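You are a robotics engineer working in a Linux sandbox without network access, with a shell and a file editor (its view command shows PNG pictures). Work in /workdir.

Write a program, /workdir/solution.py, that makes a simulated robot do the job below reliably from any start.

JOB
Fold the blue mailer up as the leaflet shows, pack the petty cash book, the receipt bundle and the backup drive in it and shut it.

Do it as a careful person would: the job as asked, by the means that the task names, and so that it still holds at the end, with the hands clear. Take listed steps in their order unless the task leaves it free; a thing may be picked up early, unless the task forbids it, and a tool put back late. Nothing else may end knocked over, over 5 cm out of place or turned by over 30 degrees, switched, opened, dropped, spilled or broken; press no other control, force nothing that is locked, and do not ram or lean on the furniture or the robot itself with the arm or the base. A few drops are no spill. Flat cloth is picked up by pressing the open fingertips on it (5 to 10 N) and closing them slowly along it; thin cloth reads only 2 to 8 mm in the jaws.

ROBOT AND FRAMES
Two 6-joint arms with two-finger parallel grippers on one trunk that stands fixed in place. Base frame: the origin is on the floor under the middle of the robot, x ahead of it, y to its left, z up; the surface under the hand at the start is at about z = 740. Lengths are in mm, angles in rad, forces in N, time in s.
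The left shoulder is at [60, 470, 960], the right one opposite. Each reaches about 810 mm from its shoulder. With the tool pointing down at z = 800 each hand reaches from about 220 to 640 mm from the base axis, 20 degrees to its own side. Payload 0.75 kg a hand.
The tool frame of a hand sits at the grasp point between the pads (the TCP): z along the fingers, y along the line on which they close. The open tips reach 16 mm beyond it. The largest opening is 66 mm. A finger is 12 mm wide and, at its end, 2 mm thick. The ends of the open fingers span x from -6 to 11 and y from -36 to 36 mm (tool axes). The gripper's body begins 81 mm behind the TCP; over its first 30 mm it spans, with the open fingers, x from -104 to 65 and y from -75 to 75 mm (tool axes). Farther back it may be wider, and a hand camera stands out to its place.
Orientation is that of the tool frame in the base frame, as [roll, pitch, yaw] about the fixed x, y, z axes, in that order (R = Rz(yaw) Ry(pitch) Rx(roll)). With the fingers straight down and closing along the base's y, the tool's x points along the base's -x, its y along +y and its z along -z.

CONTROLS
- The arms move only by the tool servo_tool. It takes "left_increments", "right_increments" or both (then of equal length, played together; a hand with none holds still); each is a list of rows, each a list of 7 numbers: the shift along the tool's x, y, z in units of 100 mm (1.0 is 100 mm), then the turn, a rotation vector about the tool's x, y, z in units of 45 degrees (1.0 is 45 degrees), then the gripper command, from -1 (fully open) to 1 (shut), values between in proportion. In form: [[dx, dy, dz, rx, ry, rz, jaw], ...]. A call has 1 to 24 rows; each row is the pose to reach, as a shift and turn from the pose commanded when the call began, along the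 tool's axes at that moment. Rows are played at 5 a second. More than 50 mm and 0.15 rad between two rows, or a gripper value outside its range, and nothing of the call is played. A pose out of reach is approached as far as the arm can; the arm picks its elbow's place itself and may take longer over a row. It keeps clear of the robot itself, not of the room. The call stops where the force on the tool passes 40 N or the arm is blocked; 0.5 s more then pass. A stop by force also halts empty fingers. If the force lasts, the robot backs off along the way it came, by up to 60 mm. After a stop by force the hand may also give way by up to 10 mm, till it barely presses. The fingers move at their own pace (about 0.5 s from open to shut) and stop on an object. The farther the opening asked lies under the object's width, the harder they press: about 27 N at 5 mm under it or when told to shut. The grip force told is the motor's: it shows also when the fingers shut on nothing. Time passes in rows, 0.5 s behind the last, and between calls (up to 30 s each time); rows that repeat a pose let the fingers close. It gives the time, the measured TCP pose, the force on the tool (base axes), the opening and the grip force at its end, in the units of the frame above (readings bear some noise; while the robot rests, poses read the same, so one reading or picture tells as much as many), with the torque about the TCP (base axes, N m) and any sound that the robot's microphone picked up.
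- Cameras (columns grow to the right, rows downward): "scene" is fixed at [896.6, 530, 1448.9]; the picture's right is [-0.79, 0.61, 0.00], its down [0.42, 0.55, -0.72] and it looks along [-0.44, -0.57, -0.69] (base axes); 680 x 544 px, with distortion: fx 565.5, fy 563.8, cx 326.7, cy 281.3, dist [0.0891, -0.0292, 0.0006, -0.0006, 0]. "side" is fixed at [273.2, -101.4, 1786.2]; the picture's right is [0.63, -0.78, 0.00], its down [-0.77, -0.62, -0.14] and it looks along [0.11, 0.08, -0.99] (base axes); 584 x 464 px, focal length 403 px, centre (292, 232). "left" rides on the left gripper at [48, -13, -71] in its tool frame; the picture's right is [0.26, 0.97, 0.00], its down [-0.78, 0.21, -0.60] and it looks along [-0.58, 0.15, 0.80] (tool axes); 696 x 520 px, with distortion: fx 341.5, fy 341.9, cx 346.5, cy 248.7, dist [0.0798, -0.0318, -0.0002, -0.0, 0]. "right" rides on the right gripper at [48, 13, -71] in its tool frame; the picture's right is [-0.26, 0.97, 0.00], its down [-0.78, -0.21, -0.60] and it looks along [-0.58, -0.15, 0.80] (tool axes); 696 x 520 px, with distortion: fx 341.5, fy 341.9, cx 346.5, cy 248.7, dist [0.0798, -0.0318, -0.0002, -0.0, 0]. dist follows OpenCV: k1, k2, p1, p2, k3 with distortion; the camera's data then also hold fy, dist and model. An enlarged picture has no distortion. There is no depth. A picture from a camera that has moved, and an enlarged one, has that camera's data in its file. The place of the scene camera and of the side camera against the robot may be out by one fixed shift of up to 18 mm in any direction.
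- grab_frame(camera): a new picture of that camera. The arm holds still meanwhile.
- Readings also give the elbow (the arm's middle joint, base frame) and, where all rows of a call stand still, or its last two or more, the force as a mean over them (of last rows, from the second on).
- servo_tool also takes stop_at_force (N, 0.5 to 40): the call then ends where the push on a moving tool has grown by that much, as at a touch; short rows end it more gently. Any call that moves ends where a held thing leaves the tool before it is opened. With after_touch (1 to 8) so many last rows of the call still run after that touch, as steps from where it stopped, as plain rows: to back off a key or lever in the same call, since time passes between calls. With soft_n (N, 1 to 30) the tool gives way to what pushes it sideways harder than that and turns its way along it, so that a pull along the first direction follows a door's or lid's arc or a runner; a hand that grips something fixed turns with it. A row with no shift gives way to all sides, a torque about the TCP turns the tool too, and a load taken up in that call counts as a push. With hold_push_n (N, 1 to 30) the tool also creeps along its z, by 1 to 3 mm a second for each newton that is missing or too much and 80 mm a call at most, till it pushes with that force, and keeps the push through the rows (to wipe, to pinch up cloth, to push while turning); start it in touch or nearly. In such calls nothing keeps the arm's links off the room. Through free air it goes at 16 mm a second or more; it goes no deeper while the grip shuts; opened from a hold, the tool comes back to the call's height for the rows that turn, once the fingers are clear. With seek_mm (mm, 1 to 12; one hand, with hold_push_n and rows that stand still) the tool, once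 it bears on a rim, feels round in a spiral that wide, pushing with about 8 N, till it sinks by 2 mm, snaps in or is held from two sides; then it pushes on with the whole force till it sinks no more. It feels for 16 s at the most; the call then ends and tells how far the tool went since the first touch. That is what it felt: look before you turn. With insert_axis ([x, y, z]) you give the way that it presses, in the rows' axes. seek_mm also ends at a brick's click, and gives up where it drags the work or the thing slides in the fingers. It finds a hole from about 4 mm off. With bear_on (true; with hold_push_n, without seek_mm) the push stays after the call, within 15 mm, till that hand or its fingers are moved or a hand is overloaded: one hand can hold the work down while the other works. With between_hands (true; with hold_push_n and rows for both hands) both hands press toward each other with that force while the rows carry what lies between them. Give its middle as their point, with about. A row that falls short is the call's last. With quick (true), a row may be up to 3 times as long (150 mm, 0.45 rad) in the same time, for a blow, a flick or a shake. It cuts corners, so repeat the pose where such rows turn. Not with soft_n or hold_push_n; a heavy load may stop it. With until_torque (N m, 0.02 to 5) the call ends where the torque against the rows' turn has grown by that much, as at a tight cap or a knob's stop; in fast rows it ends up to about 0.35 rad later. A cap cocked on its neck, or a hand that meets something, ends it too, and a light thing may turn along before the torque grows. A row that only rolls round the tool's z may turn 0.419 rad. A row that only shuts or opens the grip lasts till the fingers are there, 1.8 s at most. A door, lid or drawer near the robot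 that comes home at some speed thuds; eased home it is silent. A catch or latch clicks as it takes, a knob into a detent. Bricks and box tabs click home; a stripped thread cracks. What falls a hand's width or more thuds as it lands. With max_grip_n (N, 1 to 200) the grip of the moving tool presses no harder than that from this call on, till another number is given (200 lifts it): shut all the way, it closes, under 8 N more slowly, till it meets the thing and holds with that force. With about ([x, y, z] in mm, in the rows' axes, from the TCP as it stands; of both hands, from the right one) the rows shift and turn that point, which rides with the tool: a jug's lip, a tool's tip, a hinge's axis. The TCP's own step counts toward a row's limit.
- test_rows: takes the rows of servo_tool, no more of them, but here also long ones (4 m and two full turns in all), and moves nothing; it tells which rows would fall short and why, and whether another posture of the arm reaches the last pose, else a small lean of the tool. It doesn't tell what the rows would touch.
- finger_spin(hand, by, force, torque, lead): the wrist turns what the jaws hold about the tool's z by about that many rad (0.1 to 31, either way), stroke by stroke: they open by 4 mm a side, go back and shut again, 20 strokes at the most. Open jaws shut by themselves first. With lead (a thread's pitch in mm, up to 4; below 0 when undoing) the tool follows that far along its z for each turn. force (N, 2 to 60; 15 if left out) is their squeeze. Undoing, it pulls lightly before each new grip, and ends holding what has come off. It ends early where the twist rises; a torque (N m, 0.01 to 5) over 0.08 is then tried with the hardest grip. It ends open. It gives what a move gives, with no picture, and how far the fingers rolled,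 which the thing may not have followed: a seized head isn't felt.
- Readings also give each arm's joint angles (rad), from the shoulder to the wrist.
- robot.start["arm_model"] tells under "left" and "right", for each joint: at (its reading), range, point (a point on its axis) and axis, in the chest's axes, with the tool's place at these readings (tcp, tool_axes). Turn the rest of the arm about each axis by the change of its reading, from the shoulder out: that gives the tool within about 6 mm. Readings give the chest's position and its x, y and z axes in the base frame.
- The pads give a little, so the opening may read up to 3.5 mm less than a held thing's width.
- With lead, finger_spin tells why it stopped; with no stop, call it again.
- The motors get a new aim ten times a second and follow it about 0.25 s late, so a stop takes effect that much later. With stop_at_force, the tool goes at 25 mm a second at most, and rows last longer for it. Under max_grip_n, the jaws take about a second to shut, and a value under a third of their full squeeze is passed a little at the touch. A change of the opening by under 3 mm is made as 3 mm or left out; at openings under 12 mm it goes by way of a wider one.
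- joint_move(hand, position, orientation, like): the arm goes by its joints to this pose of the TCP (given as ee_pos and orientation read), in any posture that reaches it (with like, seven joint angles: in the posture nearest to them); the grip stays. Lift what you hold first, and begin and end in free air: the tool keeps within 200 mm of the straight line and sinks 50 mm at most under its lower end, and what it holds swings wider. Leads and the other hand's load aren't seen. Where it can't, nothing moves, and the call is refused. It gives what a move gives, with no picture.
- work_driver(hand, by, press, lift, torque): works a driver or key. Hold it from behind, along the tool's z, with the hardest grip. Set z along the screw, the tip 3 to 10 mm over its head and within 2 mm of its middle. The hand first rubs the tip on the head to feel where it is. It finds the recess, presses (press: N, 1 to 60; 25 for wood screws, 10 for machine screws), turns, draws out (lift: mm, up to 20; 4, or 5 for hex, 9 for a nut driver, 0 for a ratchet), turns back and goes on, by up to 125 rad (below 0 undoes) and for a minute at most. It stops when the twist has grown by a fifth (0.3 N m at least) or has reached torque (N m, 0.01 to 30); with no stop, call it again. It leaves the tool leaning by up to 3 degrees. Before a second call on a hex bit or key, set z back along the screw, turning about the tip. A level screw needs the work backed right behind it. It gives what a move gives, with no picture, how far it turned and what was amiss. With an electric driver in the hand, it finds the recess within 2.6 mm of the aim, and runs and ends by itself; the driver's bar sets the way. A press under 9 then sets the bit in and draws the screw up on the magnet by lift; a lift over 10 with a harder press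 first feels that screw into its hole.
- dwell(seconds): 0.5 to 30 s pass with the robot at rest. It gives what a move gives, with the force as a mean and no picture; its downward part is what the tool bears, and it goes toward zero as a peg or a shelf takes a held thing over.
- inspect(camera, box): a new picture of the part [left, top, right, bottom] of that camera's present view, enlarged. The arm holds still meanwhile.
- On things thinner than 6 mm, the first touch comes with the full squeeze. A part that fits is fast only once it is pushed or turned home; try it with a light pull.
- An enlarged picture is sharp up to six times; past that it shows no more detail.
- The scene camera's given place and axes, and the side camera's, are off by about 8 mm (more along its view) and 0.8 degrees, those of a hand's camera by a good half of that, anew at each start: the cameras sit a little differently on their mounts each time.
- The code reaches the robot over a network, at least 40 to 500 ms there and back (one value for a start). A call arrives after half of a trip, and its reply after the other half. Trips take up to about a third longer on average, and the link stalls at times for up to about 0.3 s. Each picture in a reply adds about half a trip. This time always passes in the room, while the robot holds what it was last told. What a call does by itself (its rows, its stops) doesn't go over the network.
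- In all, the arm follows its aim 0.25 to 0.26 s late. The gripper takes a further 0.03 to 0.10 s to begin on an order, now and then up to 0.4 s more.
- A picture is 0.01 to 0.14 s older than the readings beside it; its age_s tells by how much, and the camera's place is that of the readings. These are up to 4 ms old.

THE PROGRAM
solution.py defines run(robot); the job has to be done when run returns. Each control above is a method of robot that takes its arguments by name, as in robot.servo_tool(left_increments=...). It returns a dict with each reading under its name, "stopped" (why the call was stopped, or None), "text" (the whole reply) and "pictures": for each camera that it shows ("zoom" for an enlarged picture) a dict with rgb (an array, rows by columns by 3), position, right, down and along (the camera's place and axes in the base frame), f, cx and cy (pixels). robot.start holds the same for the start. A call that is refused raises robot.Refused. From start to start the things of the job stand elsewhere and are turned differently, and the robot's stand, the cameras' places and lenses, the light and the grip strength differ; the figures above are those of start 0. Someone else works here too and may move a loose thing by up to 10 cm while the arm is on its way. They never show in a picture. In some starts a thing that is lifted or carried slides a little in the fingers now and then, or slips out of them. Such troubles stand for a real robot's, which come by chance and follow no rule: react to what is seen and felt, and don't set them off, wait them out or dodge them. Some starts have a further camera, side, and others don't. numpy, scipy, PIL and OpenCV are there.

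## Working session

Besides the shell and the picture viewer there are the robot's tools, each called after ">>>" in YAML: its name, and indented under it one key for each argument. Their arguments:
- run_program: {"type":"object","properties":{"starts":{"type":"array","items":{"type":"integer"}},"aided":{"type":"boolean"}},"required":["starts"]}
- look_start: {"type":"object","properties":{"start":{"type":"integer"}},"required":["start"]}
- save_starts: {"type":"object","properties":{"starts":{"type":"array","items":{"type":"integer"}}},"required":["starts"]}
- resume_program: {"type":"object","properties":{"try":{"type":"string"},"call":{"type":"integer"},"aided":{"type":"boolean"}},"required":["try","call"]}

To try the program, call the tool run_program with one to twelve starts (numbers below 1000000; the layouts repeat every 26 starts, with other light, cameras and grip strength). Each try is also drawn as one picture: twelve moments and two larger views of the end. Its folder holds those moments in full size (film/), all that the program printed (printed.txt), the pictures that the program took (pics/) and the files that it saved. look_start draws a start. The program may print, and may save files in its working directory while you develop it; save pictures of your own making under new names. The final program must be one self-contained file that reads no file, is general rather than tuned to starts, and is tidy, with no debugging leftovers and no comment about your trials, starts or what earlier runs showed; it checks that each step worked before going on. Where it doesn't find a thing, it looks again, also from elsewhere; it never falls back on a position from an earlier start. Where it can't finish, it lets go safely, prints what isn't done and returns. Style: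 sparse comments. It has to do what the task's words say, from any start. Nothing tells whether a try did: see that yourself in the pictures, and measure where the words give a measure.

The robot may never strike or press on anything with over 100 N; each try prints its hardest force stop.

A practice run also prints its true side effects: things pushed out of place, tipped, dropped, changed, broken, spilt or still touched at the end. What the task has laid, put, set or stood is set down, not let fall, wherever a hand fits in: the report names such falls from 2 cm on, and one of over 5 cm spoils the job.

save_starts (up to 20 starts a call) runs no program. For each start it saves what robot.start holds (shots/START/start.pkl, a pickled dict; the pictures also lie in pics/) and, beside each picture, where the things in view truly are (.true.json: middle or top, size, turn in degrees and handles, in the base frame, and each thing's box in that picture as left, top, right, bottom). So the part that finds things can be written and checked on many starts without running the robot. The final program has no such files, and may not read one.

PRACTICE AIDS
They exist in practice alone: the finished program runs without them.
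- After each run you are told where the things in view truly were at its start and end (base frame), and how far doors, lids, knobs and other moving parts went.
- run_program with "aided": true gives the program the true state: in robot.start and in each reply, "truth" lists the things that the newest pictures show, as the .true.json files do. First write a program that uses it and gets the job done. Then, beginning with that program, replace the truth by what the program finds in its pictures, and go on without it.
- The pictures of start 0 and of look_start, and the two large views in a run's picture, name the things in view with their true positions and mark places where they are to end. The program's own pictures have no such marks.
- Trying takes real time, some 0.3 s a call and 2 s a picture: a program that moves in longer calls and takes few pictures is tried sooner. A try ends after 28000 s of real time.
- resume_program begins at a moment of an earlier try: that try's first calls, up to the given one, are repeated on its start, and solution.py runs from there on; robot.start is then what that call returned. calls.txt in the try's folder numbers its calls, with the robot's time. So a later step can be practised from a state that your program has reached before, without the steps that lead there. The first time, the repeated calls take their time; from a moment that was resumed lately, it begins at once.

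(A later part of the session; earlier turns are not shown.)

```bash
cd /workdir; cat src/h_job.py
```

```text
# ---------------------------------------------------------------- the job

FIRST_PLACE, WORK_PLACE = vec(325, 10, 3), vec(405, 0, 0)
LETTER = {1: 'L', -1: 'R'}
SQUEEZES = (2, 3.5, 5, 2, 3.5, 6.5)
# fingertip place, heading, tilt, spin: for looking at the mailer (in its frame) and at the table (in the base frame)
VANTAGE = {'front': ((-47, 285, 190), -80, 25, -80), 'middle': ((50, 285, 190), -100, 25, -100),
           'back': ((133, 285, 190), -80, 25, -80), 'high': ((-86, 201, 287), -52, 37, -52)}
LOOKOUTS = [((255, 430, 990), 0, 0, 0), ((430, 300, 990), 0, 12, 0), ((330, 135, 1000), -90, 8, 0)]
# the leading fingertip's ways round a side flap: v, z, tilt of the tool, gap of the jaws
BREAK_TOP = [(180, 36, 52, 0), (150, 42, 52, 0), (130, 56, 52, 0), (116, 66, 50, 0), (115, 86, 48, 16), (101, 89, 46, 30),
             (94, 81, 42, 36), (92, 67, 34, 38), (92, 56, 26, 36), (95, 45, 22, 36)]
GATHER_CURLED = [(138, 78, 55, 58), (112, 86, 48, 58), (87, 88, 42, 56), (62, 80, 28, 52), (62, 62, 13, 47), (64, 48, 4, 46),
                 (69, 35, 0, 46)]


def within_reach(s, point, spin=None):
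    """A fingertip pose at a point of the base frame, leaning from the shoulder as far as the reach asks."""
    dx, dy = point[:2] - vec(60, 470 * s)
    heading = np.degrees(np.arctan2(dy, dx))
    tilt = np.interp(np.hypot(dx, dy), [525, 620, 700, 750], [6, 23, 40, 55])
    R = attitude(heading, tilt, heading if spin is None else spin)
    return frame(R, point - R @ TIP)


def polar(r, angle, behind=0.0):
    """A point `r` along a panel that stands at `angle`, and `behind` its middle plane: (along the flat, off it)."""
    return vec(r * cosd(angle) + behind * sind(angle), r * sind(angle) - behind * cosd(angle))


def leaned(T, degrees):
    """The pose swung about the jaws' line at the fingertips, which draws the gripper's body back."""
    R = turn(Y, -degrees)
    return T @ frame(R, TIP - R @ TIP)


def leaning(du, dv):
    """Heading and tilt of fingers that go that far along u and v for each mm down."""
    return np.degrees([np.arctan2(dv, du), np.arctan(np.hypot(du, dv))])


def stages(a, b, step):
    return np.linspace(a, b, max(1, int(np.ceil(abs(b - a) / step))) + 1)


class Bench:
    """What is known of the mailer and the things, and the ways of looking, holding and backing off."""

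    def __init__(self, robot):
        self.rig = Rig(robot)
        self.place = None
        self.angles = dict.fromkeys(CREASES, 0.0)
        self.doubts = {}
        self.locked = set()
        self.items = {}
        self.holding = {}
        self.vantage = {}
        self.troubled = False

    # ---- poses in the box's frame, given for the left hand and mirrored for the right

    def ground(self, place=None):
        x, y, yaw = self.place if place is None else place
        return frame(turn(Z, yaw), (x, y, TABLE))

    def at(self, s, point, heading, tilt, spin, finger=0.0):
        """Tool pose with `point` at the fingertips' middle, or `finger` mm from it along the jaws' line."""
        return self.ground() @ hand_pose(s, vec(*point), heading, tilt, spin) @ frame(None, (0, -s * finger, 0))

    def clamp(self, s, panel, angles, point, slant, flipped=False):
        """Tool pose with the jaws across a flap at a point of the flat blank; `slant` turns the fingers toward +u."""
        z, y = vec(sind(slant), -s * cosd(slant), 0), Z * s * (1 if flipped else -1)
        R = np.c_[np.cross(y, z), y, z]
        F = panel_frames(shift(self.ground(), Z * 2.1), {**self.angles, **angles})[panel]
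        return F @ frame(R, vec(point[0], s * point[1], 0) - R @ TIP)

    def near(self, s, spin=-45):
        return self.at(s, (-50, 205, 140), -90, 15, spin)

    def stand_by(self, *sides, vantage='front'):
        self.rig.swing({HAND[s]: [(self.at(s, *VANTAGE[vantage]), OPEN)] for s in sides})
        self.vantage.update(dict.fromkeys(sides, vantage))

    def look_out(self, hands, n=0):
        self.rig.swing({h: [(hand_pose(SIDE[h], *LOOKOUTS[n]), OPEN)] for h in hands})

    # ---- looking

    def expect(self, spread=15, **angles):
        self.angles.update(angles)
        self.doubts.update(dict.fromkeys(angles, spread))

    def views(self):
        frames = panel_frames(on_table(*self.place), self.angles)
        points = np.vstack([apply(frames[name], np.pad(p[3], ((0, 0), (0, 1)))) for name, p in PANELS.items()])
        points = np.vstack([points + d for d in block((-35, 35), (-35, 35), (0, 35))])
        return [self.rig.zoom(c, points) for c in self.rig.fixed] + [self.rig.look(h) for h in HANDS]

    def observe(self):
        """Finds the mailer's place and angles; where that is unclear, the free hands look from elsewhere too."""
        rig, views = self.rig, self.views()
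        state = np.r_[self.place, [self.angles[name] for name in CREASES]]
        spreads = np.r_[3, 3, 1, [0.1 if name in self.locked else self.doubts.get(name, 2 + 2 * (abs(self.angles[name]) > 3))
                                  for name in CREASES]]
        needed = np.r_[40, [4 * (name in self.doubts and name[:3] != 'top') for name in CREASES]]
        free = [s for s in (1, -1) if s not in self.holding]
        others = [v for v in ('high', 'middle', 'front') if v != self.vantage.get(free[0])]
        for vantage in (*others[:2], None):
            best, found, shown = track(views, state, spreads)
            if found[0] < 0.45 * shown[0]:
                views += [rig.look(c) for c in rig.fixed]
                best, found, shown = track(views, state, spreads, far=True)
                state[:3] = best[:3]
            self.place, clear = best[:3], found >= np.maximum(needed, 0.45 * shown * (needed > 0))
            if clear.all() or not vantage:
                break
            with suppress(Failed):
                self.stand_by(*free, vantage=vantage)
            views += [rig.look(HAND[s]) for s in free]
        if found[0] < 0.3 * shown[0]:
            raise Failed('the mailer was not seen clearly')
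        self.angles.update(zip(CREASES, best[3:]))
        self.doubts = {}

    def locate(self, names):
        """Finds things on the table, from one lookout after the other; gives those that were not found."""
        rig, close, far = self.rig, [], []
        for n in range(len(LOOKOUTS) + 1):
            close += [rig.look(h) for h in HANDS]
            far += [rig.look(c) for c in rig.fixed]
            found = {name: best_of(find_item(name, views, (500, 0), (300, 620)) for views in (close + far, close))
                     for name in names}
            self.items.update({name: place for name, (score, place) in found.items() if score > 0.47})
            names = [name for name in names if found[name][0] < (0.56 if n < len(LOOKOUTS) else 0.47)]
            if not names or n == len(LOOKOUTS):
                return names
            self.look_out(HANDS, n)

    def find(self, *names):
        missing = self.locate(names)
        if missing:
            raise Failed(f'the {missing[0]} was not found')

    # ---- trying and backing off

    def see_to(self, what, done, action, settings):
        """Acts with one setting after the other, until the pictures show that it has worked."""
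        for setting in settings:
            if done():
                return
            try:
                action(setting)
            except Failed as trouble:
                print(f'Trouble with {what}: {trouble}')
                self.recover()
            self.observe()
        if not done():
            raise Failed(f'{what} did not succeed')

    def recover(self):
        self.troubled = True
        self.doubts = {**{name: 20 for name in CREASES if name not in self.locked and abs(self.angles[name]) > 3}, **self.doubts}
        for _ in range(3):
            self.back_off()
            with suppress(Failed):
                return self.stand_by(1, -1)

    def back_off(self):
        """Frees the card and draws the hands back the way that their fingers point."""
        rig = self.rig
        for s in sorted((1, -1), key=lambda s: s in self.holding):
            h = HAND[s]
            with suppress(Failed):
                rig.relax(h)
                gripping = rig.jaw[h] > jaw_for(30) and rig.width(h) > 0.8
                rig.grip(h, jaw_for(rig.width(h) + 30) if gripping else rig.jaw[h])
                if s in self.holding:
                    self.lift_off([h], 20)
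            with suppress(Failed):
                rig.go(h, rig.pose(h) @ frame(None, -65 * Z), step=15)
            with suppress(Failed):
                rig.go(h, shift(rig.pose(h), Z * max(TABLE + 140 - rig.tip(h)[2], 10)), step=20)
        self.holding = {}

    # ---- pressing and dragging

    def press_on(self, poses, force):
        """Sets shut fingertips down from just above and bears on what lies under them."""
        self.rig.move({h: [shift(T, Z * 13)] for h, T in poses.items()})
        self.rig.move({h: [T] for h, T in poses.items()}, step=3)
        self.rig.press({h: -force * Z for h in poses})

    def lift_off(self, hands, height):
        rig = self.rig
        rig.relax(*hands)
        rig.move({h: [shift(rig.goal[h], Z * z) for z in (4, 12, height)] for h in hands}, step=25)

    def drag(self, paths, force, step):
        self.rig.swing({h: [(shift(path[0], Z * 70), SHUT)] for h, path in paths.items()})
        self.press_on({h: path[0] for h, path in paths.items()}, force)
        self.rig.move({h: path[1:] for h, path in paths.items()}, step=step)
        self.lift_off(list(paths), 70)

    def hold(self, s, point, angles, force):
        """One fingertip holds the blank down while the other hand works."""
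        if self.holding.get(s) != point:
            self.let_go()
            h, T = HAND[s], self.at(s, (*point, 1), *angles)
            self.rig.swing({h: [(self.near(s, np.clip(angles[2], -150, 60)), SHUT), shift(T, Z * 95)]})
            self.holding[s] = point
            self.press_on({h: T}, force)
            self.observe()

    def let_go(self, vantage='front'):
        for s in list(self.holding):
            self.lift_off([HAND[s]], 110)
            self.stand_by(s, vantage=vantage)
            del self.holding[s]


class Job(Bench):

    def get_ready(self):
        self.place = calibrate(self.rig)
        self.clear_table()

    def clear_table(self):
        """Slides the three things aside, within easy reach and out of the blank's way."""
        self.find(*THINGS)
        spots = {}
        for s in (1, -1):
            names = sorted((n for n in THINGS if s * (self.items[n][1] - self.place[1]) > 0), key=lambda n: self.items[n][0])
            for name, x in zip(names, (285, 435, 560)[len(names) == 1:]):
                spots[name] = s, vec(x, np.clip(0.75 * self.place[1] + 470 * s, -480, 480))
        for _ in range(8):
            paths, names = {}, []
            for name, (s, spot) in spots.items():
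                here = self.items[name][:2]
                if HAND[s] not in paths and np.linalg.norm(here - spot) > 35:
                    via = spot + (20, -120 * s) if here[0] > 480 and s * (spot[1] - here[1]) > 150 else (here + spot) / 2
                    points = np.vstack([np.linspace(here, via, 4), np.linspace(via, spot, 4)[1:]])
                    paths[HAND[s]] = [within_reach(s, vec(*p, TABLE + THICK - 1)) for p in points]
                    names.append(name)
            if not paths:
                return
            try:
                self.drag(paths, 4, 12)
            except Failed as trouble:
                print(f'Trouble with sliding things aside: {trouble}')
                self.back_off()
            self.look_out(paths)
            self.find(*THINGS)
        raise Failed('the things could not be slid aside')

    def shift_blank(self, target, limits, point, spin):
        def slide(_):
            self.let_go()
            places = np.linspace(self.place, target + np.clip(target - self.place, (-3, -7, -3), (3, 7, 3)), 5)
            self.drag({HAND[s]: [within_reach(s, apply(self.ground(p), (point[0], s * point[1], 1)), p[2] + s * spin)
                                 for p in places] for s in (1, -1)}, 7, 7)
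            self.place = target
            self.stand_by(1, -1)
        self.see_to('sliding the blank into place', lambda: np.linalg.norm((self.place - target) / limits) < 1, slide, range(5))

    def keep_in_place(self):
        """Slides the mailer back by its flat side flaps where it has wandered; more exactly after trouble."""
        if max(self.angles['outerL'], self.angles['outerR']) < 8:
            self.shift_blank(WORK_PLACE, (11, 15, 4) if self.troubled else (16, 24, 6.5), (-15, 160), -140)
        self.troubled = False

    # ---- getting a flap off the table

    def pry(self, s, u, root, length, end, squeeze):
        """Lifts a flap by a light pressure on its edge, so that its crease keeps it off the table."""
        def tip(r, z):
            return self.at(s, (u, root + r + 6, z), -90, 7, 0, 33)
        rig, h = self.rig, HAND[s]
        inward = -1.15 * s * (squeeze - 2) * self.ground()[:3, 1]
        rig.swing({h: [(tip(length, 75), OPEN)]})
        rig.go(h, tip(length, 10))
        rig.settle(h, tries=2)
        rig.go(h, tip(length, -2), step=2)
        table = rig.pose(h)[2, 3] - tip(length, 0)[2, 3]
        rig.relax(h, lift=0.1)
        rig.grip(h, SHUT, 2)
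        rig.go(h, tip(length, table - 2), step=2)
        rig.press({h: inward - 6 * Z}, rows=1)
        if squeeze > 2:
            rig.grip(h, SHUT, squeeze)
        self.note('squeezed', h)
        rig.load[h] = inward
        rig.go(h, *[tip(*(polar(length, a) + (0, table))) for a in stages(0, end, 7)], step=3)
        self.note('pried', h)
        rig.wait(4)
        rig.grip(h, OPEN)
        rig.load[h] = np.zeros(3)
        rig.go(h, shift(rig.goal[h], Z * 30))

    def catch(self, h, T, angle):
        """Slides the lower open finger under a flap that stands at `angle` and shuts the jaws on it."""
        rig, above = self.rig, shift(T, Z * np.clip(60 * sind(angle) - 10, 0, 6))
        outside = shift(above, -45 * unit(T[:3, 2] * (1, 1, 0)))
        rig.swing({h: [(shift(outside, Z * 70), OPEN)]})
        rig.go(h, outside, step=20)
        rig.settle(h, tries=3)
        rig.go(h, above, step=6)
        rig.go(h, (above, jaw_for(45)), (T, jaw_for(16)))
        rig.grip(h, SHUT)
        self.note('caught', h)
        if rig.width(h) < 0.8:
            raise Failed('the jaws missed the flap')

    def slip_off(self, *hands):
        rig = self.rig
        rig.move({h: [(rig.goal[h], jaw_for(34))] * 2 + [rig.goal[h] @ frame(None, -70 * Z)] for h in hands}, step=20)

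    # ---- front and back walls

    def pry_wing(self, squeeze):
        self.hold(-1, (185, 45), (-50, 22, -60), 22)
        self.pry(1, 208, 97, 60.5, 36 if self.angles['wingL'] < 6 else 44, squeeze)
        self.expect(wingL=max(self.angles['wingL'], 12))
        self.stand_by(1, vantage='back')

    def start_back_wall(self, enough):
        def grip(wall, wing):
< truncated lines 329-523 >
...f.hold_floor(-s)
        angles = self.side_angles(s)
        begin = angles[0] * (angles[0] > 8)
        self.catch(h, grip(begin), sum(angles))
        self.expect(30, **{'outer' + k: 44, 'top' + k: 17, 'inner' + k: 17})
        rig.go(h, *[grip(a) for a in stages(begin, end, 8)], step=10)
        rig.wait(4)
        self.note('outer held', *HANDS)
        rig.go(h, *[grip(a) for a in stages(end, 46, 10)], step=14)
        self.slip_off(h)
        self.stand_by(s)

    def jaws(self, s, *way, shut=False):
        return [(leaned(self.at(s, (-22, v, z), -90, tilt, 0, -gap / 2), self.side_lean(s)), SHUT if shut else jaw_for(gap))
                for v, z, tilt, gap in way]

    def curl_side(self, s):
        """The leading fingertip curls the side flap over the ears, until it hangs between the jaws."""
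        rig, h, fresh = self.rig, HAND[s], sum(self.side_angles(s)[1:]) < 65
        way = BREAK_TOP if fresh else GATHER_CURLED
        rig.swing({h: self.jaws(s, np.add(way[0], (49, 60, 0, 0)))})
        rig.go(h, *self.jaws(s, way[0]), step=15)
        rig.settle(h, tries=1)
        rig.go(h, *self.jaws(s, *way[1:]), step=6)
        if fresh:
            rig.wait(3.5)
            self.note('top held', h)
            rig.go(h, *self.jaws(s, (77, 53, 16, 46), (64, 54, 8, 60), (60, 52, 4, 62), (68, 36, 0, 55)), step=6)

    def roll_side(self, s):
        """Curls the flap, pinches it and rocks its tabs into their slots."""
        rig, h, names = self.rig, HAND[s], [name + LETTER[s] for name in ('outer', 'top', 'inner')]
        self.hold_floor(-s)
        self.doubts.update(dict.fromkeys(names, 50))
        self.curl_side(s)
        rig.go(h, *self.jaws(s, (77, 22, -2, 47), (80, 7, -2, 44)), step=6)
        self.angles.update(dict.fromkeys(names, 90))
        self.note('roll', h)
        rig.go(h, *self.jaws(s, (81, 9, -3, 36), (82, 12, -3, 31), (100, 12, -3, 0), (103, 13, 0, 0), *[(105, 15, 2, 0)] * 2), step=3)
        self.note('pinched', h)
        for tilt, outward, down in ((-8, 3, 10), (-13, 6, 15)):
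            if rig.clicks < 2:
                rig.press({h: s * outward * self.ground()[:3, 1] - down * Z}, rows=2)
                rig.go(h, *self.jaws(s, *[(100.5, 14 + tilt / 4, tilt, 5.5 - tilt)] * 3, shut=True), step=3)
                self.note('rocked', h)
        rig.press({h: -6 * Z}, rows=2)  # with no load at all the hand would lift the box
        rig.grip(h, jaw_for(rig.width(h) + 16))
        rig.load[h] = np.zeros(3)
        rig.go(h, *self.jaws(s, (88, 20, 0, 34), (88, 100, 0, 34)), step=15)
        self.stand_by(s)

    def press_side(self, s):
        self.hold_floor(-s)
        h, T = HAND[s], leaned(self.at(s, (-5, 103, 73), -90, 0, 0), 25)
        self.rig.swing({h: [(shift(T, Z * 50), SHUT)]})
        self.press_on({h: T}, 24)
        self.note('pressed', h)
        self.lift_off([h], 50)
        self.expect(50, **{name + LETTER[s]: 90 for name in ('outer', 'top', 'inner')})
        self.stand_by(s)

    def raise_side(self, s, again):
        self.keep_in_place()
        self.fold_ears([s])
        self.hold_floor(-s)
        with suppress(Failed):
            self.see_to('squaring the walls', lambda: min(self.angles['front'], self.angles['back']) > 86 or again,
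                        self.square_walls, [s])
        self.see_to('flattening a wing', lambda: self.angles['wing' + LETTER[s]] < 7,
                    lambda end: self.turn_wings([s], end, -2), (-18, -24, -30))
        self.see_to('raising an outer wall', lambda: self.side_angles(s)[0] > 33, lambda end: self.raise_outer(s, end),
                    (78, 82, 86))
        self.mark('raised' + LETTER[s])

    def fold_side(self, s):
        def standing():
            outer, top, inner = self.side_angles(s)
            return outer > 80 and top + inner > 160

        def attempt(n):
            if not standing():
                rig.clicks = 0
                self.raise_side(s, n)
            if rig.clicks < 2:
                self.roll_side(s)
                self.observe()
            if standing():
                self.press_side(s)
                pressed.append(n)
        rig, pressed = self.rig, []
        self.see_to('rolling a side wall in', lambda: pressed and standing() and rig.clicks >= 2, attempt, range(5))
        self.locked |= {name + LETTER[s] for name in ('earF', 'earB', 'outer', 'top', 'inner')}
        if {'outerL', 'outerR'} <= self.locked:
            self.locked |= {'front', 'back'}
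        self.angles.update(dict.fromkeys(self.locked, 90.0))

    # ---- packing

    def take(self, name, s):
        """Grips a thing across its width and lifts it a little; gives the pose in which it was gripped."""
        def grasp(z, spin=None):
            x, y, yaw = self.items[name]
            return hand_pose(s, vec(x, s * y, TABLE + z), 0, 0, wrap((s * yaw if spin is None else spin) + 45, 180) - 45)
        rig, h, looks = self.rig, HAND[s], [(0, None)]
        for spin, back in ((None, 30), (None, 130), (130, 130), (45, 130), (-40, 130)):  # a lamp's glare hides it from some sides
            with suppress(Failed):
                rig.swing({h: [(grasp(115, spin) @ frame(None, back * X), OPEN)]})
                looks.append(find_item(name, [rig.look(h)], self.items[name][:2], (30, 30)))
            if looks[-1][0] >= 0.5:
                break
        score, place = best_of(looks)
        if score < 0.42:
            raise Failed(f'the {name} is not where it was')
        self.items[name] = place
        rig.swing({h: [grasp(60)]})
        rig.go(h, grasp(28))
        rig.settle(h)
        rig.go(h, grasp(4), step=6)
        rig.grip(h, SHUT, 20)
        self.note('gripped', h)
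        if not self.carries(h):
            rig.grip(h, OPEN)
            raise Failed(f'the jaws missed the {name}')
        rig.go(h, grasp(30), step=10)
        return grasp(4)

    def carries(self, h):
        return 45 < self.rig.width(h) < 61

    def put_in(self, name, again):
        """Lays a thing on those in the box; tells whether it is in there."""
        def over(z, v=12):
            return self.at(s, (np.interp(z, [40, 62], [-9, -22]), v, z), 0, 0, -90)
        if again and self.in_box(name):
            return True
        s = 1 if self.items[name][1] > self.place[1] else -1
        rig, h, floor = self.rig, HAND[s], CARD + THINGS.index(name) * THICK + 4
        origin = self.take(name, s)
        try:
            rig.swing({h: [over(30, 260), over(100, 200)]})
            if not self.carries(h):
                raise Failed(f'the {name} slipped')
            rig.go(h, over(100), over(62), over(floor + 14), step=22)
            rig.settle(h, within=2, tries=1)
            rig.go(h, over(floor - 2), step=4)
        except Failed:
            if self.carries(h):
                rig.go(h, shift(rig.pose(h), Z * (TABLE + 110 - rig.tip(h)[2])))
                rig.swing({h: [over(110, 260), shift(origin, Z * 30)]})
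                rig.go(h, origin, step=6)
            rig.grip(h, OPEN)
            raise
        self.note('set', h)
        set_down = self.carries(h)
        rig.grip(h, jaw_for(64))
        rig.go(h, over(max(floor + 14, 40)), over(62), over(100), over(115, 150), step=22)
        self.stand_by(s)
        return set_down

    def in_box(self, name):
        """Looks for a thing that has moved or slipped: on the table, and then among those in the box."""
        if not self.locate([name]):
            return np.all(np.abs(apply(inv(self.ground()), (*self.items[name][:2], TABLE))[:2]) < (HALF_U, HALF_V))
        top = TABLE + CARD + THICK * (THINGS.index(name) + 1)
        if find_item(name, [self.rig.look(c) for c in (*self.rig.fixed, *HANDS)], self.place[:2], (45, 75), top)[0] < 0.33:
            raise Failed(f'the {name} was not found')
        return True

    def pack(self, name):
        results = [False]
        self.let_go()
        self.see_to(f'packing the {name}', lambda: results[-1], lambda n: results.append(self.put_in(name, n)), range(5))

    # ---- the lid

    def turn_wings(self, sides, end, rest):
        """Clamps lid wings, holds them at `end` until the creases have set, and lets go at `rest`."""
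        def grip(s, a):
            return self.clamp(s, 'wing' + LETTER[s], {'wing' + LETTER[s]: a}, (220, 137), -53)
        rig, hands = self.rig, [HAND[s] for s in sides]
        if any(s in self.holding for s in sides):
            self.let_go()
        begin = {s: self.angles['wing' + LETTER[s]] for s in sides}
        rig.swing({HAND[s]: [(shift(self.near(s), Z * 60), jaw_for(50)), grip(s, begin[s]) @ frame(None, -70 * Z)] for s in sides})
        rig.move({HAND[s]: [grip(s, begin[s]), (grip(s, begin[s]), SHUT), grip(s, begin[s])] for s in sides}, step=15)
        self.note('wings', *hands)
        count = len(stages(begin[sides[0]], end, 9))
        rig.move({HAND[s]: [grip(s, a) for a in np.linspace(begin[s], end, count)] for s in sides}, step=12)
        rig.wait(4)
        self.note('wings held', *hands)
        rig.move({HAND[s]: [grip(s, a) for a in stages(end, rest, 12)] for s in sides}, step=15)
        self.slip_off(*hands)
        self.expect(**{'wing' + LETTER[s]: rest for s in sides})
        self.stand_by(*sides)

    def crease_wings(self, end):
        """Pinches each wing against the lid."""
        def jaws(s, a, out=0):
            v, u = polar(45, a, 2)
            gap = (u + 2) / 0.95 + np.interp(a, [50, 90, 110], [16, 4, 0]) if a > 50 else 54
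            lean = (lid[0] - 66.5) * 1.0
            return self.at(s, (66.5 + lean - u, 97 + v + out, lid[2]), -108, 65, -108, -gap / 2), jaw_for(gap)
        rig, sides = self.rig, (1, -1)
        lid = apply(panel_frames(frame(None, Z * 2.1), self.angles)['lid'], (214, 0, 0))
        begin = min(self.angles['wingL'], self.angles['wingR'], 85) - 12
        rig.swing({HAND[s]: [jaws(s, begin, 70)] for s in sides})
        rig.move({HAND[s]: [jaws(s, begin, 10)] for s in sides})
        rig.move({HAND[s]: [jaws(s, a) for a in stages(begin, end, 12)] for s in sides}, step=5)
        rig.wait(6)
        self.note('wings pinched', *HANDS)
        rig.move({HAND[s]: [jaws(s, a) for a in stages(end, 80, 20)] + [jaws(s, 80, 100)] for s in sides}, step=12)
        self.expect(wingL=93, wingR=93)
        self.stand_by(1, -1, vantage='high')

    def fold_wings(self):
        def short(enough):
            return [s for s in (1, -1) if self.angles['wing' + LETTER[s]] < enough]
        self.see_to('turning the wings', lambda: not short(38), lambda _: self.turn_wings(short(38), 92, 54), range(3))
        self.mark('wings0')
        self.see_to('folding the wings', lambda: not short(86), self.crease_wings, (157, 162, 166))

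    def hold_wall(self):
        """The right hand lays both open fingertips on its side wall, clear of the lid."""
        if not self.holding:
            T = self.at(-1, (0, 106, 76), -90, 70, -90)
            self.rig.swing({'right': [(shift(T, self.ground()[:3, :3] @ vec(0, -25, 50)), OPEN)]})
            self.rig.go('right', shift(T, Z * 13))
            self.rig.settle('right', tries=3)
            self.holding[-1] = (0, 106)
            self.press_on({'right': T}, 13)
            self.observe()

    def fold_tuck(self, end):
        def grip(a):
            return self.clamp(1, 'tuck', {'lid': self.angles['lid'] - min(self.lid_angle(), 0), 'tuck': a}, (310, 50), -60)
        self.hold_wall()
        rig, begin = self.rig, self.angles['tuck']
        rig.swing({'left': [(shift(self.near(1), Z * 170), OPEN), grip(begin) @ frame(None, -60 * Z)]})
        rig.go('left', grip(begin), (grip(begin), SHUT), grip(begin), step=15)
        self.note('tuck gripped', 'left')
        rig.go('left', *[grip(a) for a in stages(begin, end, 9)], step=12)
        rig.wait(4)
        self.note('tuck held', *HANDS)
        rig.go('left', *[grip(a) for a in stages(end, 0.58 * end, 12)], step=15)
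        self.slip_off('left')
        self.expect(tuck=0.58 * end)
        self.stand_by(1, vantage='high')

    def lid_angle(self):
        return self.angles['back'] + self.angles['lid'] - 90

    def shut_lid(self, force):
        """One finger steers the tuck flap in behind the front wall while the other presses the lid down."""
        def astride(lid, tuck, above=0):
            z, u = polar(LID, lid) + polar(40, lid + tuck, 1.4)
            lean = np.interp(lid, [30, 65], [0, 22])
            gap = np.clip((40 * sind(tuck) + 1.4) / cosd(lid - lean), np.interp(lid, [20, 45], [64, 44]), 64)
            angles = leaning(np.tan(np.radians(lean)), np.interp(lid, [0, 45], [-0.8, -0.1]))
            return self.at(1, (66.5 - u, 5, 70.2 + z + above), *angles, -90, -gap / 2), jaw_for(gap)

        def on_lid(lid, r=100, lean=0, above=0):
            z, u = polar(r, lid, 1.4)
            return self.at(1, (66.5 - u, 5, 70.2 + z + above), *leaning(np.tan(np.radians(lean)), -0.1), -90, 33), OPEN
        rig = self.rig
        self.hold_wall()
        lid, tuck = self.lid_angle(), self.angles['tuck']
        if lid < 66:
            over, jaw = astride(lid, tuck, 45)
            rig.swing({'left': [(shift(over, Y * 130), jaw), over]})
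            rig.go('left', astride(lid, tuck, 12))
            way = [(lid + t * (55 - lid), np.interp(t, [0, 0.55, 0.82, 1], [tuck + 4, max(tuck + 4, 76), 92, 112]))
                   for t in np.linspace(0, 1, 12)]
            rig.go('left', *[astride(*p) for p in way], step=6)
            rig.settle('left', tries=1)
            self.note('tuck over', *HANDS)
            rig.go('left', astride(60, 113), astride(65, 113), astride(70, 110), step=3)
            self.note('tuck in', *HANDS)
            rig.go('left', on_lid(70, 86, 14), step=4)
            lid = 71
        else:
            rig.swing({'left': [on_lid(lid, above=60)]})
            rig.go('left', on_lid(lid, above=12))
        rig.go('left', *[on_lid(a) for a in stages(lid, 91, 5)], step=4)
        self.note('down', *HANDS)
        rig.press({'left': -force * Z})
        rig.wait(5)
        self.note('pressed', 'left')
        self.lift_off(['left'], 80)
        self.expect(30, lid=90)
        self.angles['tuck'] = 90
        self.stand_by(1, vantage='high')
        self.let_go('high')

    def close(self):
        self.see_to('folding the tuck flap', lambda: self.angles['tuck'] > 45, self.fold_tuck, (100, 108, 115))
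        self.mark('tuck')
        self.see_to('shutting the lid', lambda: self.lid_angle() > 86, self.shut_lid, (12, 16, 20, 20))

    def steps(self):
        return [('making room', self.get_ready), ('raising the front and back walls', self.raise_walls),
                ('folding the ears in', self.fold_ears), ('rolling the right side in', lambda: self.fold_side(-1)),
                ('rolling the left side in', lambda: self.fold_side(1)),
                *[(f'packing the {name}', lambda name=name: self.pack(name)) for name in THINGS],
                ('folding the wings', self.fold_wings), ('shutting the lid', self.close)]
```

```bash
cd /workdir; sed -n 325,530p src/h_job.py
```

```text
        self.stand_by(1, vantage='back')

    def start_back_wall(self, enough):
        def grip(wall, wing):
            return self.clamp(1, 'wingL', {'back': wall, 'lid': 0, 'wingL': wing}, (185, 135), slant, flipped=True)
        rig, begin = self.rig, self.angles['back'] * (self.angles['back'] > 8)
        if not begin:
            self.shift_blank(FIRST_PLACE, (11, 18, 7.5), (100, 135), -15)
        self.see_to('lifting a wing', lambda: self.angles['wingL'] > enough or begin, self.pry_wing, (5, 3.5, 6.5, 2, 5))
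        self.hold(-1, (-28, 65), (-35, 13, -90), 20)
        for slant in (-15, -11, -7, -3):
            if rig.reaches('left', shift(grip(begin, 44), vec(12, 45, 70))):
                break
        rig.swing({'left': [self.at(1, (170, 210, 120), -100, 25, -100)]})
        self.catch('left', grip(begin, 44), self.angles['wingL'] + begin)
        rig.go('left', *[grip(a, 44 - 0.35 * a) for a in stages(begin, 112, 8)], step=10)
        rig.wait(5)
        self.note('top', 'left')
        rig.go('left', *[grip(a, 5) for a in stages(112, 68, 8)], step=14)
        self.slip_off('left')
        self.expect(back=52, wingL=16)
        self.stand_by(1)
        self.let_go()

    def hold_middle(self):
        self.hold(-1, (24, 40), (-90, 22, 100), 24)

    def pry_ear(self, squeeze):
        self.keep_in_place()
        self.hold_middle()
        self.pry(1, -96, 105, 62.5, 45, squeeze)
        self.expect(earFL=20)
        self.stand_by(1)

    def start_front_wall(self, enough):
        def grip(wall, ear):
            return self.clamp(1, 'earFL', {'front': wall, 'earFL': ear}, (-103, 143), 15)
        begin = self.angles['front'] * (self.angles['front'] > 8)
        self.see_to('lifting an ear', lambda: self.angles['earFL'] > enough or begin, self.pry_ear, SQUEEZES)
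        self.hold_middle()
        self.catch('left', grip(begin, 44), self.angles['earFL'] + begin)
        self.rig.go('left', *[grip(a, 44 + 0.18 * a) for a in stages(begin, 64, 8)], step=10)
        self.rig.wait(4)
        self.note('top', 'left')
        self.rig.go('left', grip(52, 48), grip(42, 42), step=14)
        self.slip_off('left')
        self.expect(front=35, earFL=32)
        self.stand_by(1)

    def flatten_ear(self, end):
        def tip(a, above=3):
            F = panel_frames(frame(None, Z * 2.1), {**self.angles, 'earFL': a})['earFL']
            return self.at(1, apply(F, (-104, 153, above)), -90, 12, -20)
        rig = self.rig
        self.hold_middle()
        rig.swing({'left': [(shift(tip(40), Z * 70), SHUT)]})
        rig.go('left', tip(self.angles['earFL'], 14), tip(end), step=8)
        rig.wait(4)
        self.note('flat', 'left')
        rig.go('left', shift(tip(10), Z * 70), step=20)
        self.expect(earFL=8, front=self.angles['front'] - 7)
        self.stand_by(1)

    def crease_front_wall(self, end):
        def tip(a):
            lean, below = np.interp(a, [14, 45, 100, 150], [6, 12, 5, 0]), np.interp(a, [14, 60], [14, 11])
            r, z = polar(68.7, a, 1.4) - (below * np.tan(np.radians(lean + 4)) + np.interp(a, [25, 60], [4, 0]), below)
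            if a > 70:
                r, z = polar(57, a, 2)
            return self.at(1, (-66.5 - r, 38, z + 2), *leaning(*np.tan(np.radians([lean, -15]))), 90, 33)
        rig = self.rig
        self.keep_in_place()
        self.hold_middle()
        rig.press({'right': -13 * Z}, rows=2)  # an ear may lever the floor up on its way over the side flap
        begin = min(self.angles['front'], 75)
        outside = shift(tip(begin), -11 * self.ground()[:3, 0])
        rig.swing({'left': [(self.near(1, 30), OPEN), shift(outside, Z * 60)]})
        rig.go('left', outside, step=15)
        rig.go('left', *[tip(a) for a in stages(begin, end, 14)], step=7)
        rig.settle('left', tries=1)
        rig.wait(5)
        self.note('front held', 'left')
        rig.go('left', *[tip(a) for a in stages(end, 76, 20)], shift(tip(76), Z * 60), step=15)
        self.expect(front=88, earFL=-22, earFR=-22)
        rig.swing({'left': [self.near(1)]})
        self.stand_by(1, vantage='middle')

    def push_back_wall(self, s, end, seconds):
        def rod(a, v=84):
            behind, *angles = (np.interp(a, [100, 150], ends) for ends in ((6, 2.5), (-100, -135), (65, 36), (-100, -90)))
            u, z = polar(76, a, behind)
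            return self.at(s, (66.5 + u, v, z + 2), *angles)
        rig, h, begin = self.rig, HAND[s], np.interp(self.angles['back'], [0, 55, 70, 80], [-8, 47, 54, 64])
        rig.swing({h: [(self.at(s, (20, 250, 140), -100, 40, -100), SHUT), shift(rod(begin, 220), Z * 50)]})
        rig.go(h, rod(begin, 190), rod(begin, 120))
        rig.go(h, rod(begin), *[rod(a) for a in stages(begin, end, 11)[1:]], step=7)
        if seconds:
            rig.settle(h, tries=2)
            rig.wait(seconds)
        self.note('back held', h)
        rig.go(h, *[rod(a) for a in stages(end, 74, 15)], rod(74, 215), step=15)
        self.expect(back=88)
        self.stand_by(s)

    def crease_back_wall(self, end):
        self.keep_in_place()
        self.hold(-1, (-20, 160), (-90, 40, -120), 20)
        self.push_back_wall(1, end, 5)
        self.expect(earBL=-20, earBR=-20, wingL=18)

    def raise_walls(self):
        angles = self.angles
        self.observe()
        self.see_to('lifting the back wall', lambda: angles['back'] > 38, self.start_back_wall, (7.5, 11, 11, 7.5))
        self.shift_blank(WORK_PLACE, (11, 15, 5), (-10, 140), -75)
        self.mark('pose2')
        self.see_to('lifting the front wall', lambda: angles['front'] > 22, self.start_front_wall, (12, 18, 18, 12))
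        self.see_to('flattening an ear', lambda: angles['earFL'] < 16, self.flatten_ear, (-12, -16, -20))
        self.mark('frontstart')
        self.see_to('folding the front wall', lambda: angles['front'] > 84, self.crease_front_wall, (155, 157, 160, 165))
        self.mark('front')
        self.see_to('folding the back wall', lambda: angles['back'] > 85, self.crease_back_wall, (156, 160, 164, 168))

    # ---- ears and side walls

    def hold_floor(self, s):
        self.hold(s, (-12, 55), (-90, 10, -180), 20)

    def crease_ear(self, s, k, end):
        """Pushes a front (k = -1) or back (k = 1) ear round into the box."""
        def tip(a):
            v, u = polar(52, a, 5)
            if k < 0:
                angles = np.interp(a, [-20, 15, 35, 80], [-84, -76, -76, -88]), 47, np.interp(a, [-20, 15], [-80, -60])
            else:
                angles = np.interp(a, [0, 55, 105, 143], [-110, -88, -88, -75]), 54, np.interp(a, [105, 143], [0, 10])
            return self.at(s, (k * (66.5 - u), 105 + v, 25), *angles)
        rig, h, name = self.rig, HAND[s], 'ear' + 'FB'[k > 0] + LETTER[s]
        self.keep_in_place()
        self.hold_floor(-s)
        ear = min(self.angles[name], 70)
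        begin = ear - (20 + 0.7 * max(88 - self.angles['back'], 0) if k > 0 else 26)
        entry = tip(begin)
        if k < 0 and ear < 25:  # from the front, so that the finger's flank passes the ear's end
            u, v, _ = apply(panel_frames(np.eye(4), self.angles)[name], (-110, s * 167.5, 0))
            entry, begin = self.at(s, (u - 28, s * v - 14, 25), -87, 47, -85), ear + 12
        outside = entry @ frame(None, (-45 if k > 0 else -25) * Z)
        rig.swing({h: [(shift(outside, Z * 60), SHUT)]})
        rig.go(h, outside, entry)
        rig.go(h, *[tip(a) for a in stages(begin, end, 15)], step=7)
        rig.settle(h, tries=1)
        rig.wait(5)
        self.note(name + ' held', h)
        rig.go(h, *[tip(a) for a in stages(end, 70, 20)], tip(70) @ frame(None, -70 * Z), step=15)
        self.expect(**{name: 86})
        self.stand_by(s)

    def fold_ears(self, sides=(1, -1)):
        for s in sides:
            for k in (-1, 1):
                self.see_to('folding an ear', lambda: self.angles['ear' + 'FB'[k > 0] + LETTER[s]] > 78,
                            lambda end: self.crease_ear(s, k, end), (148, 155, 160))

    def square_walls(self, s):
        """Nudges both walls upright: where they lean out, the ears stand too high for the side wall to roll over."""
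        def tip(u, z=58):
            return self.at(s, (u, 50, z), -90, 10, 0)
        rig, h = self.rig, HAND[s]
        self.hold_floor(-s)
        self.push_back_wall(s, 91, 0)
        rig.swing({h: [(tip(-102, 105), SHUT)]})
        rig.go(h, tip(-102))
        rig.go(h, tip(-88), tip(-73), step=5)
        self.note('front nudged', h)
        rig.go(h, tip(-98), tip(-98, 105), step=15)
        self.expect(6, front=88)
        self.stand_by(s)

    def side_angles(self, s):
        return [self.angles[name + LETTER[s]] for name in ('outer', 'top', 'inner')]

    def pry_side(self, s, squeeze):
        self.hold_floor(-s)
        self.pry(s, -12, 184.2, 67.3, 55, squeeze)
        self.expect(20, **{'top' + LETTER[s]: 12, 'inner' + LETTER[s]: 12})
        self.stand_by(s)

    def side_lean(self, s):
        return 16 - np.clip(0.55 * s * self.place[2], 0, 4.5)  # keeps the wrist from passing straight

    def raise_outer(self, s, end):
        """Clamps the lifted end of a side flap and draws the outer wall up by it."""
        def grip(a):
            bend = np.interp(a, [0, 75], [22, 13])
            return self.clamp(s, 'inner' + k, {'outer' + k: a, 'top' + k: bend, 'inner' + k: bend}, (-22, 222), self.side_lean(s))
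        rig, h, k = self.rig, HAND[s], LETTER[s]
        self.see_to('lifting a side flap', lambda: sum(self.side_angles(s)) > 15, lambda force: self.pry_side(s, force), SQUEEZES)
        self.mark('pried' + k)
        self.hold_floor(-s)
        angles = self.side_angles(s)
        begin = angles[0] * (angles[0] > 8)
        self.catch(h, grip(begin), sum(angles))
        self.expect(30, **{'outer' + k: 44, 'top' + k: 17, 'inner' + k: 17})
        rig.go(h, *[grip(a) for a in stages(begin, end, 8)], step=10)
        rig.wait(4)
        self.note('outer held', *HANDS)
```

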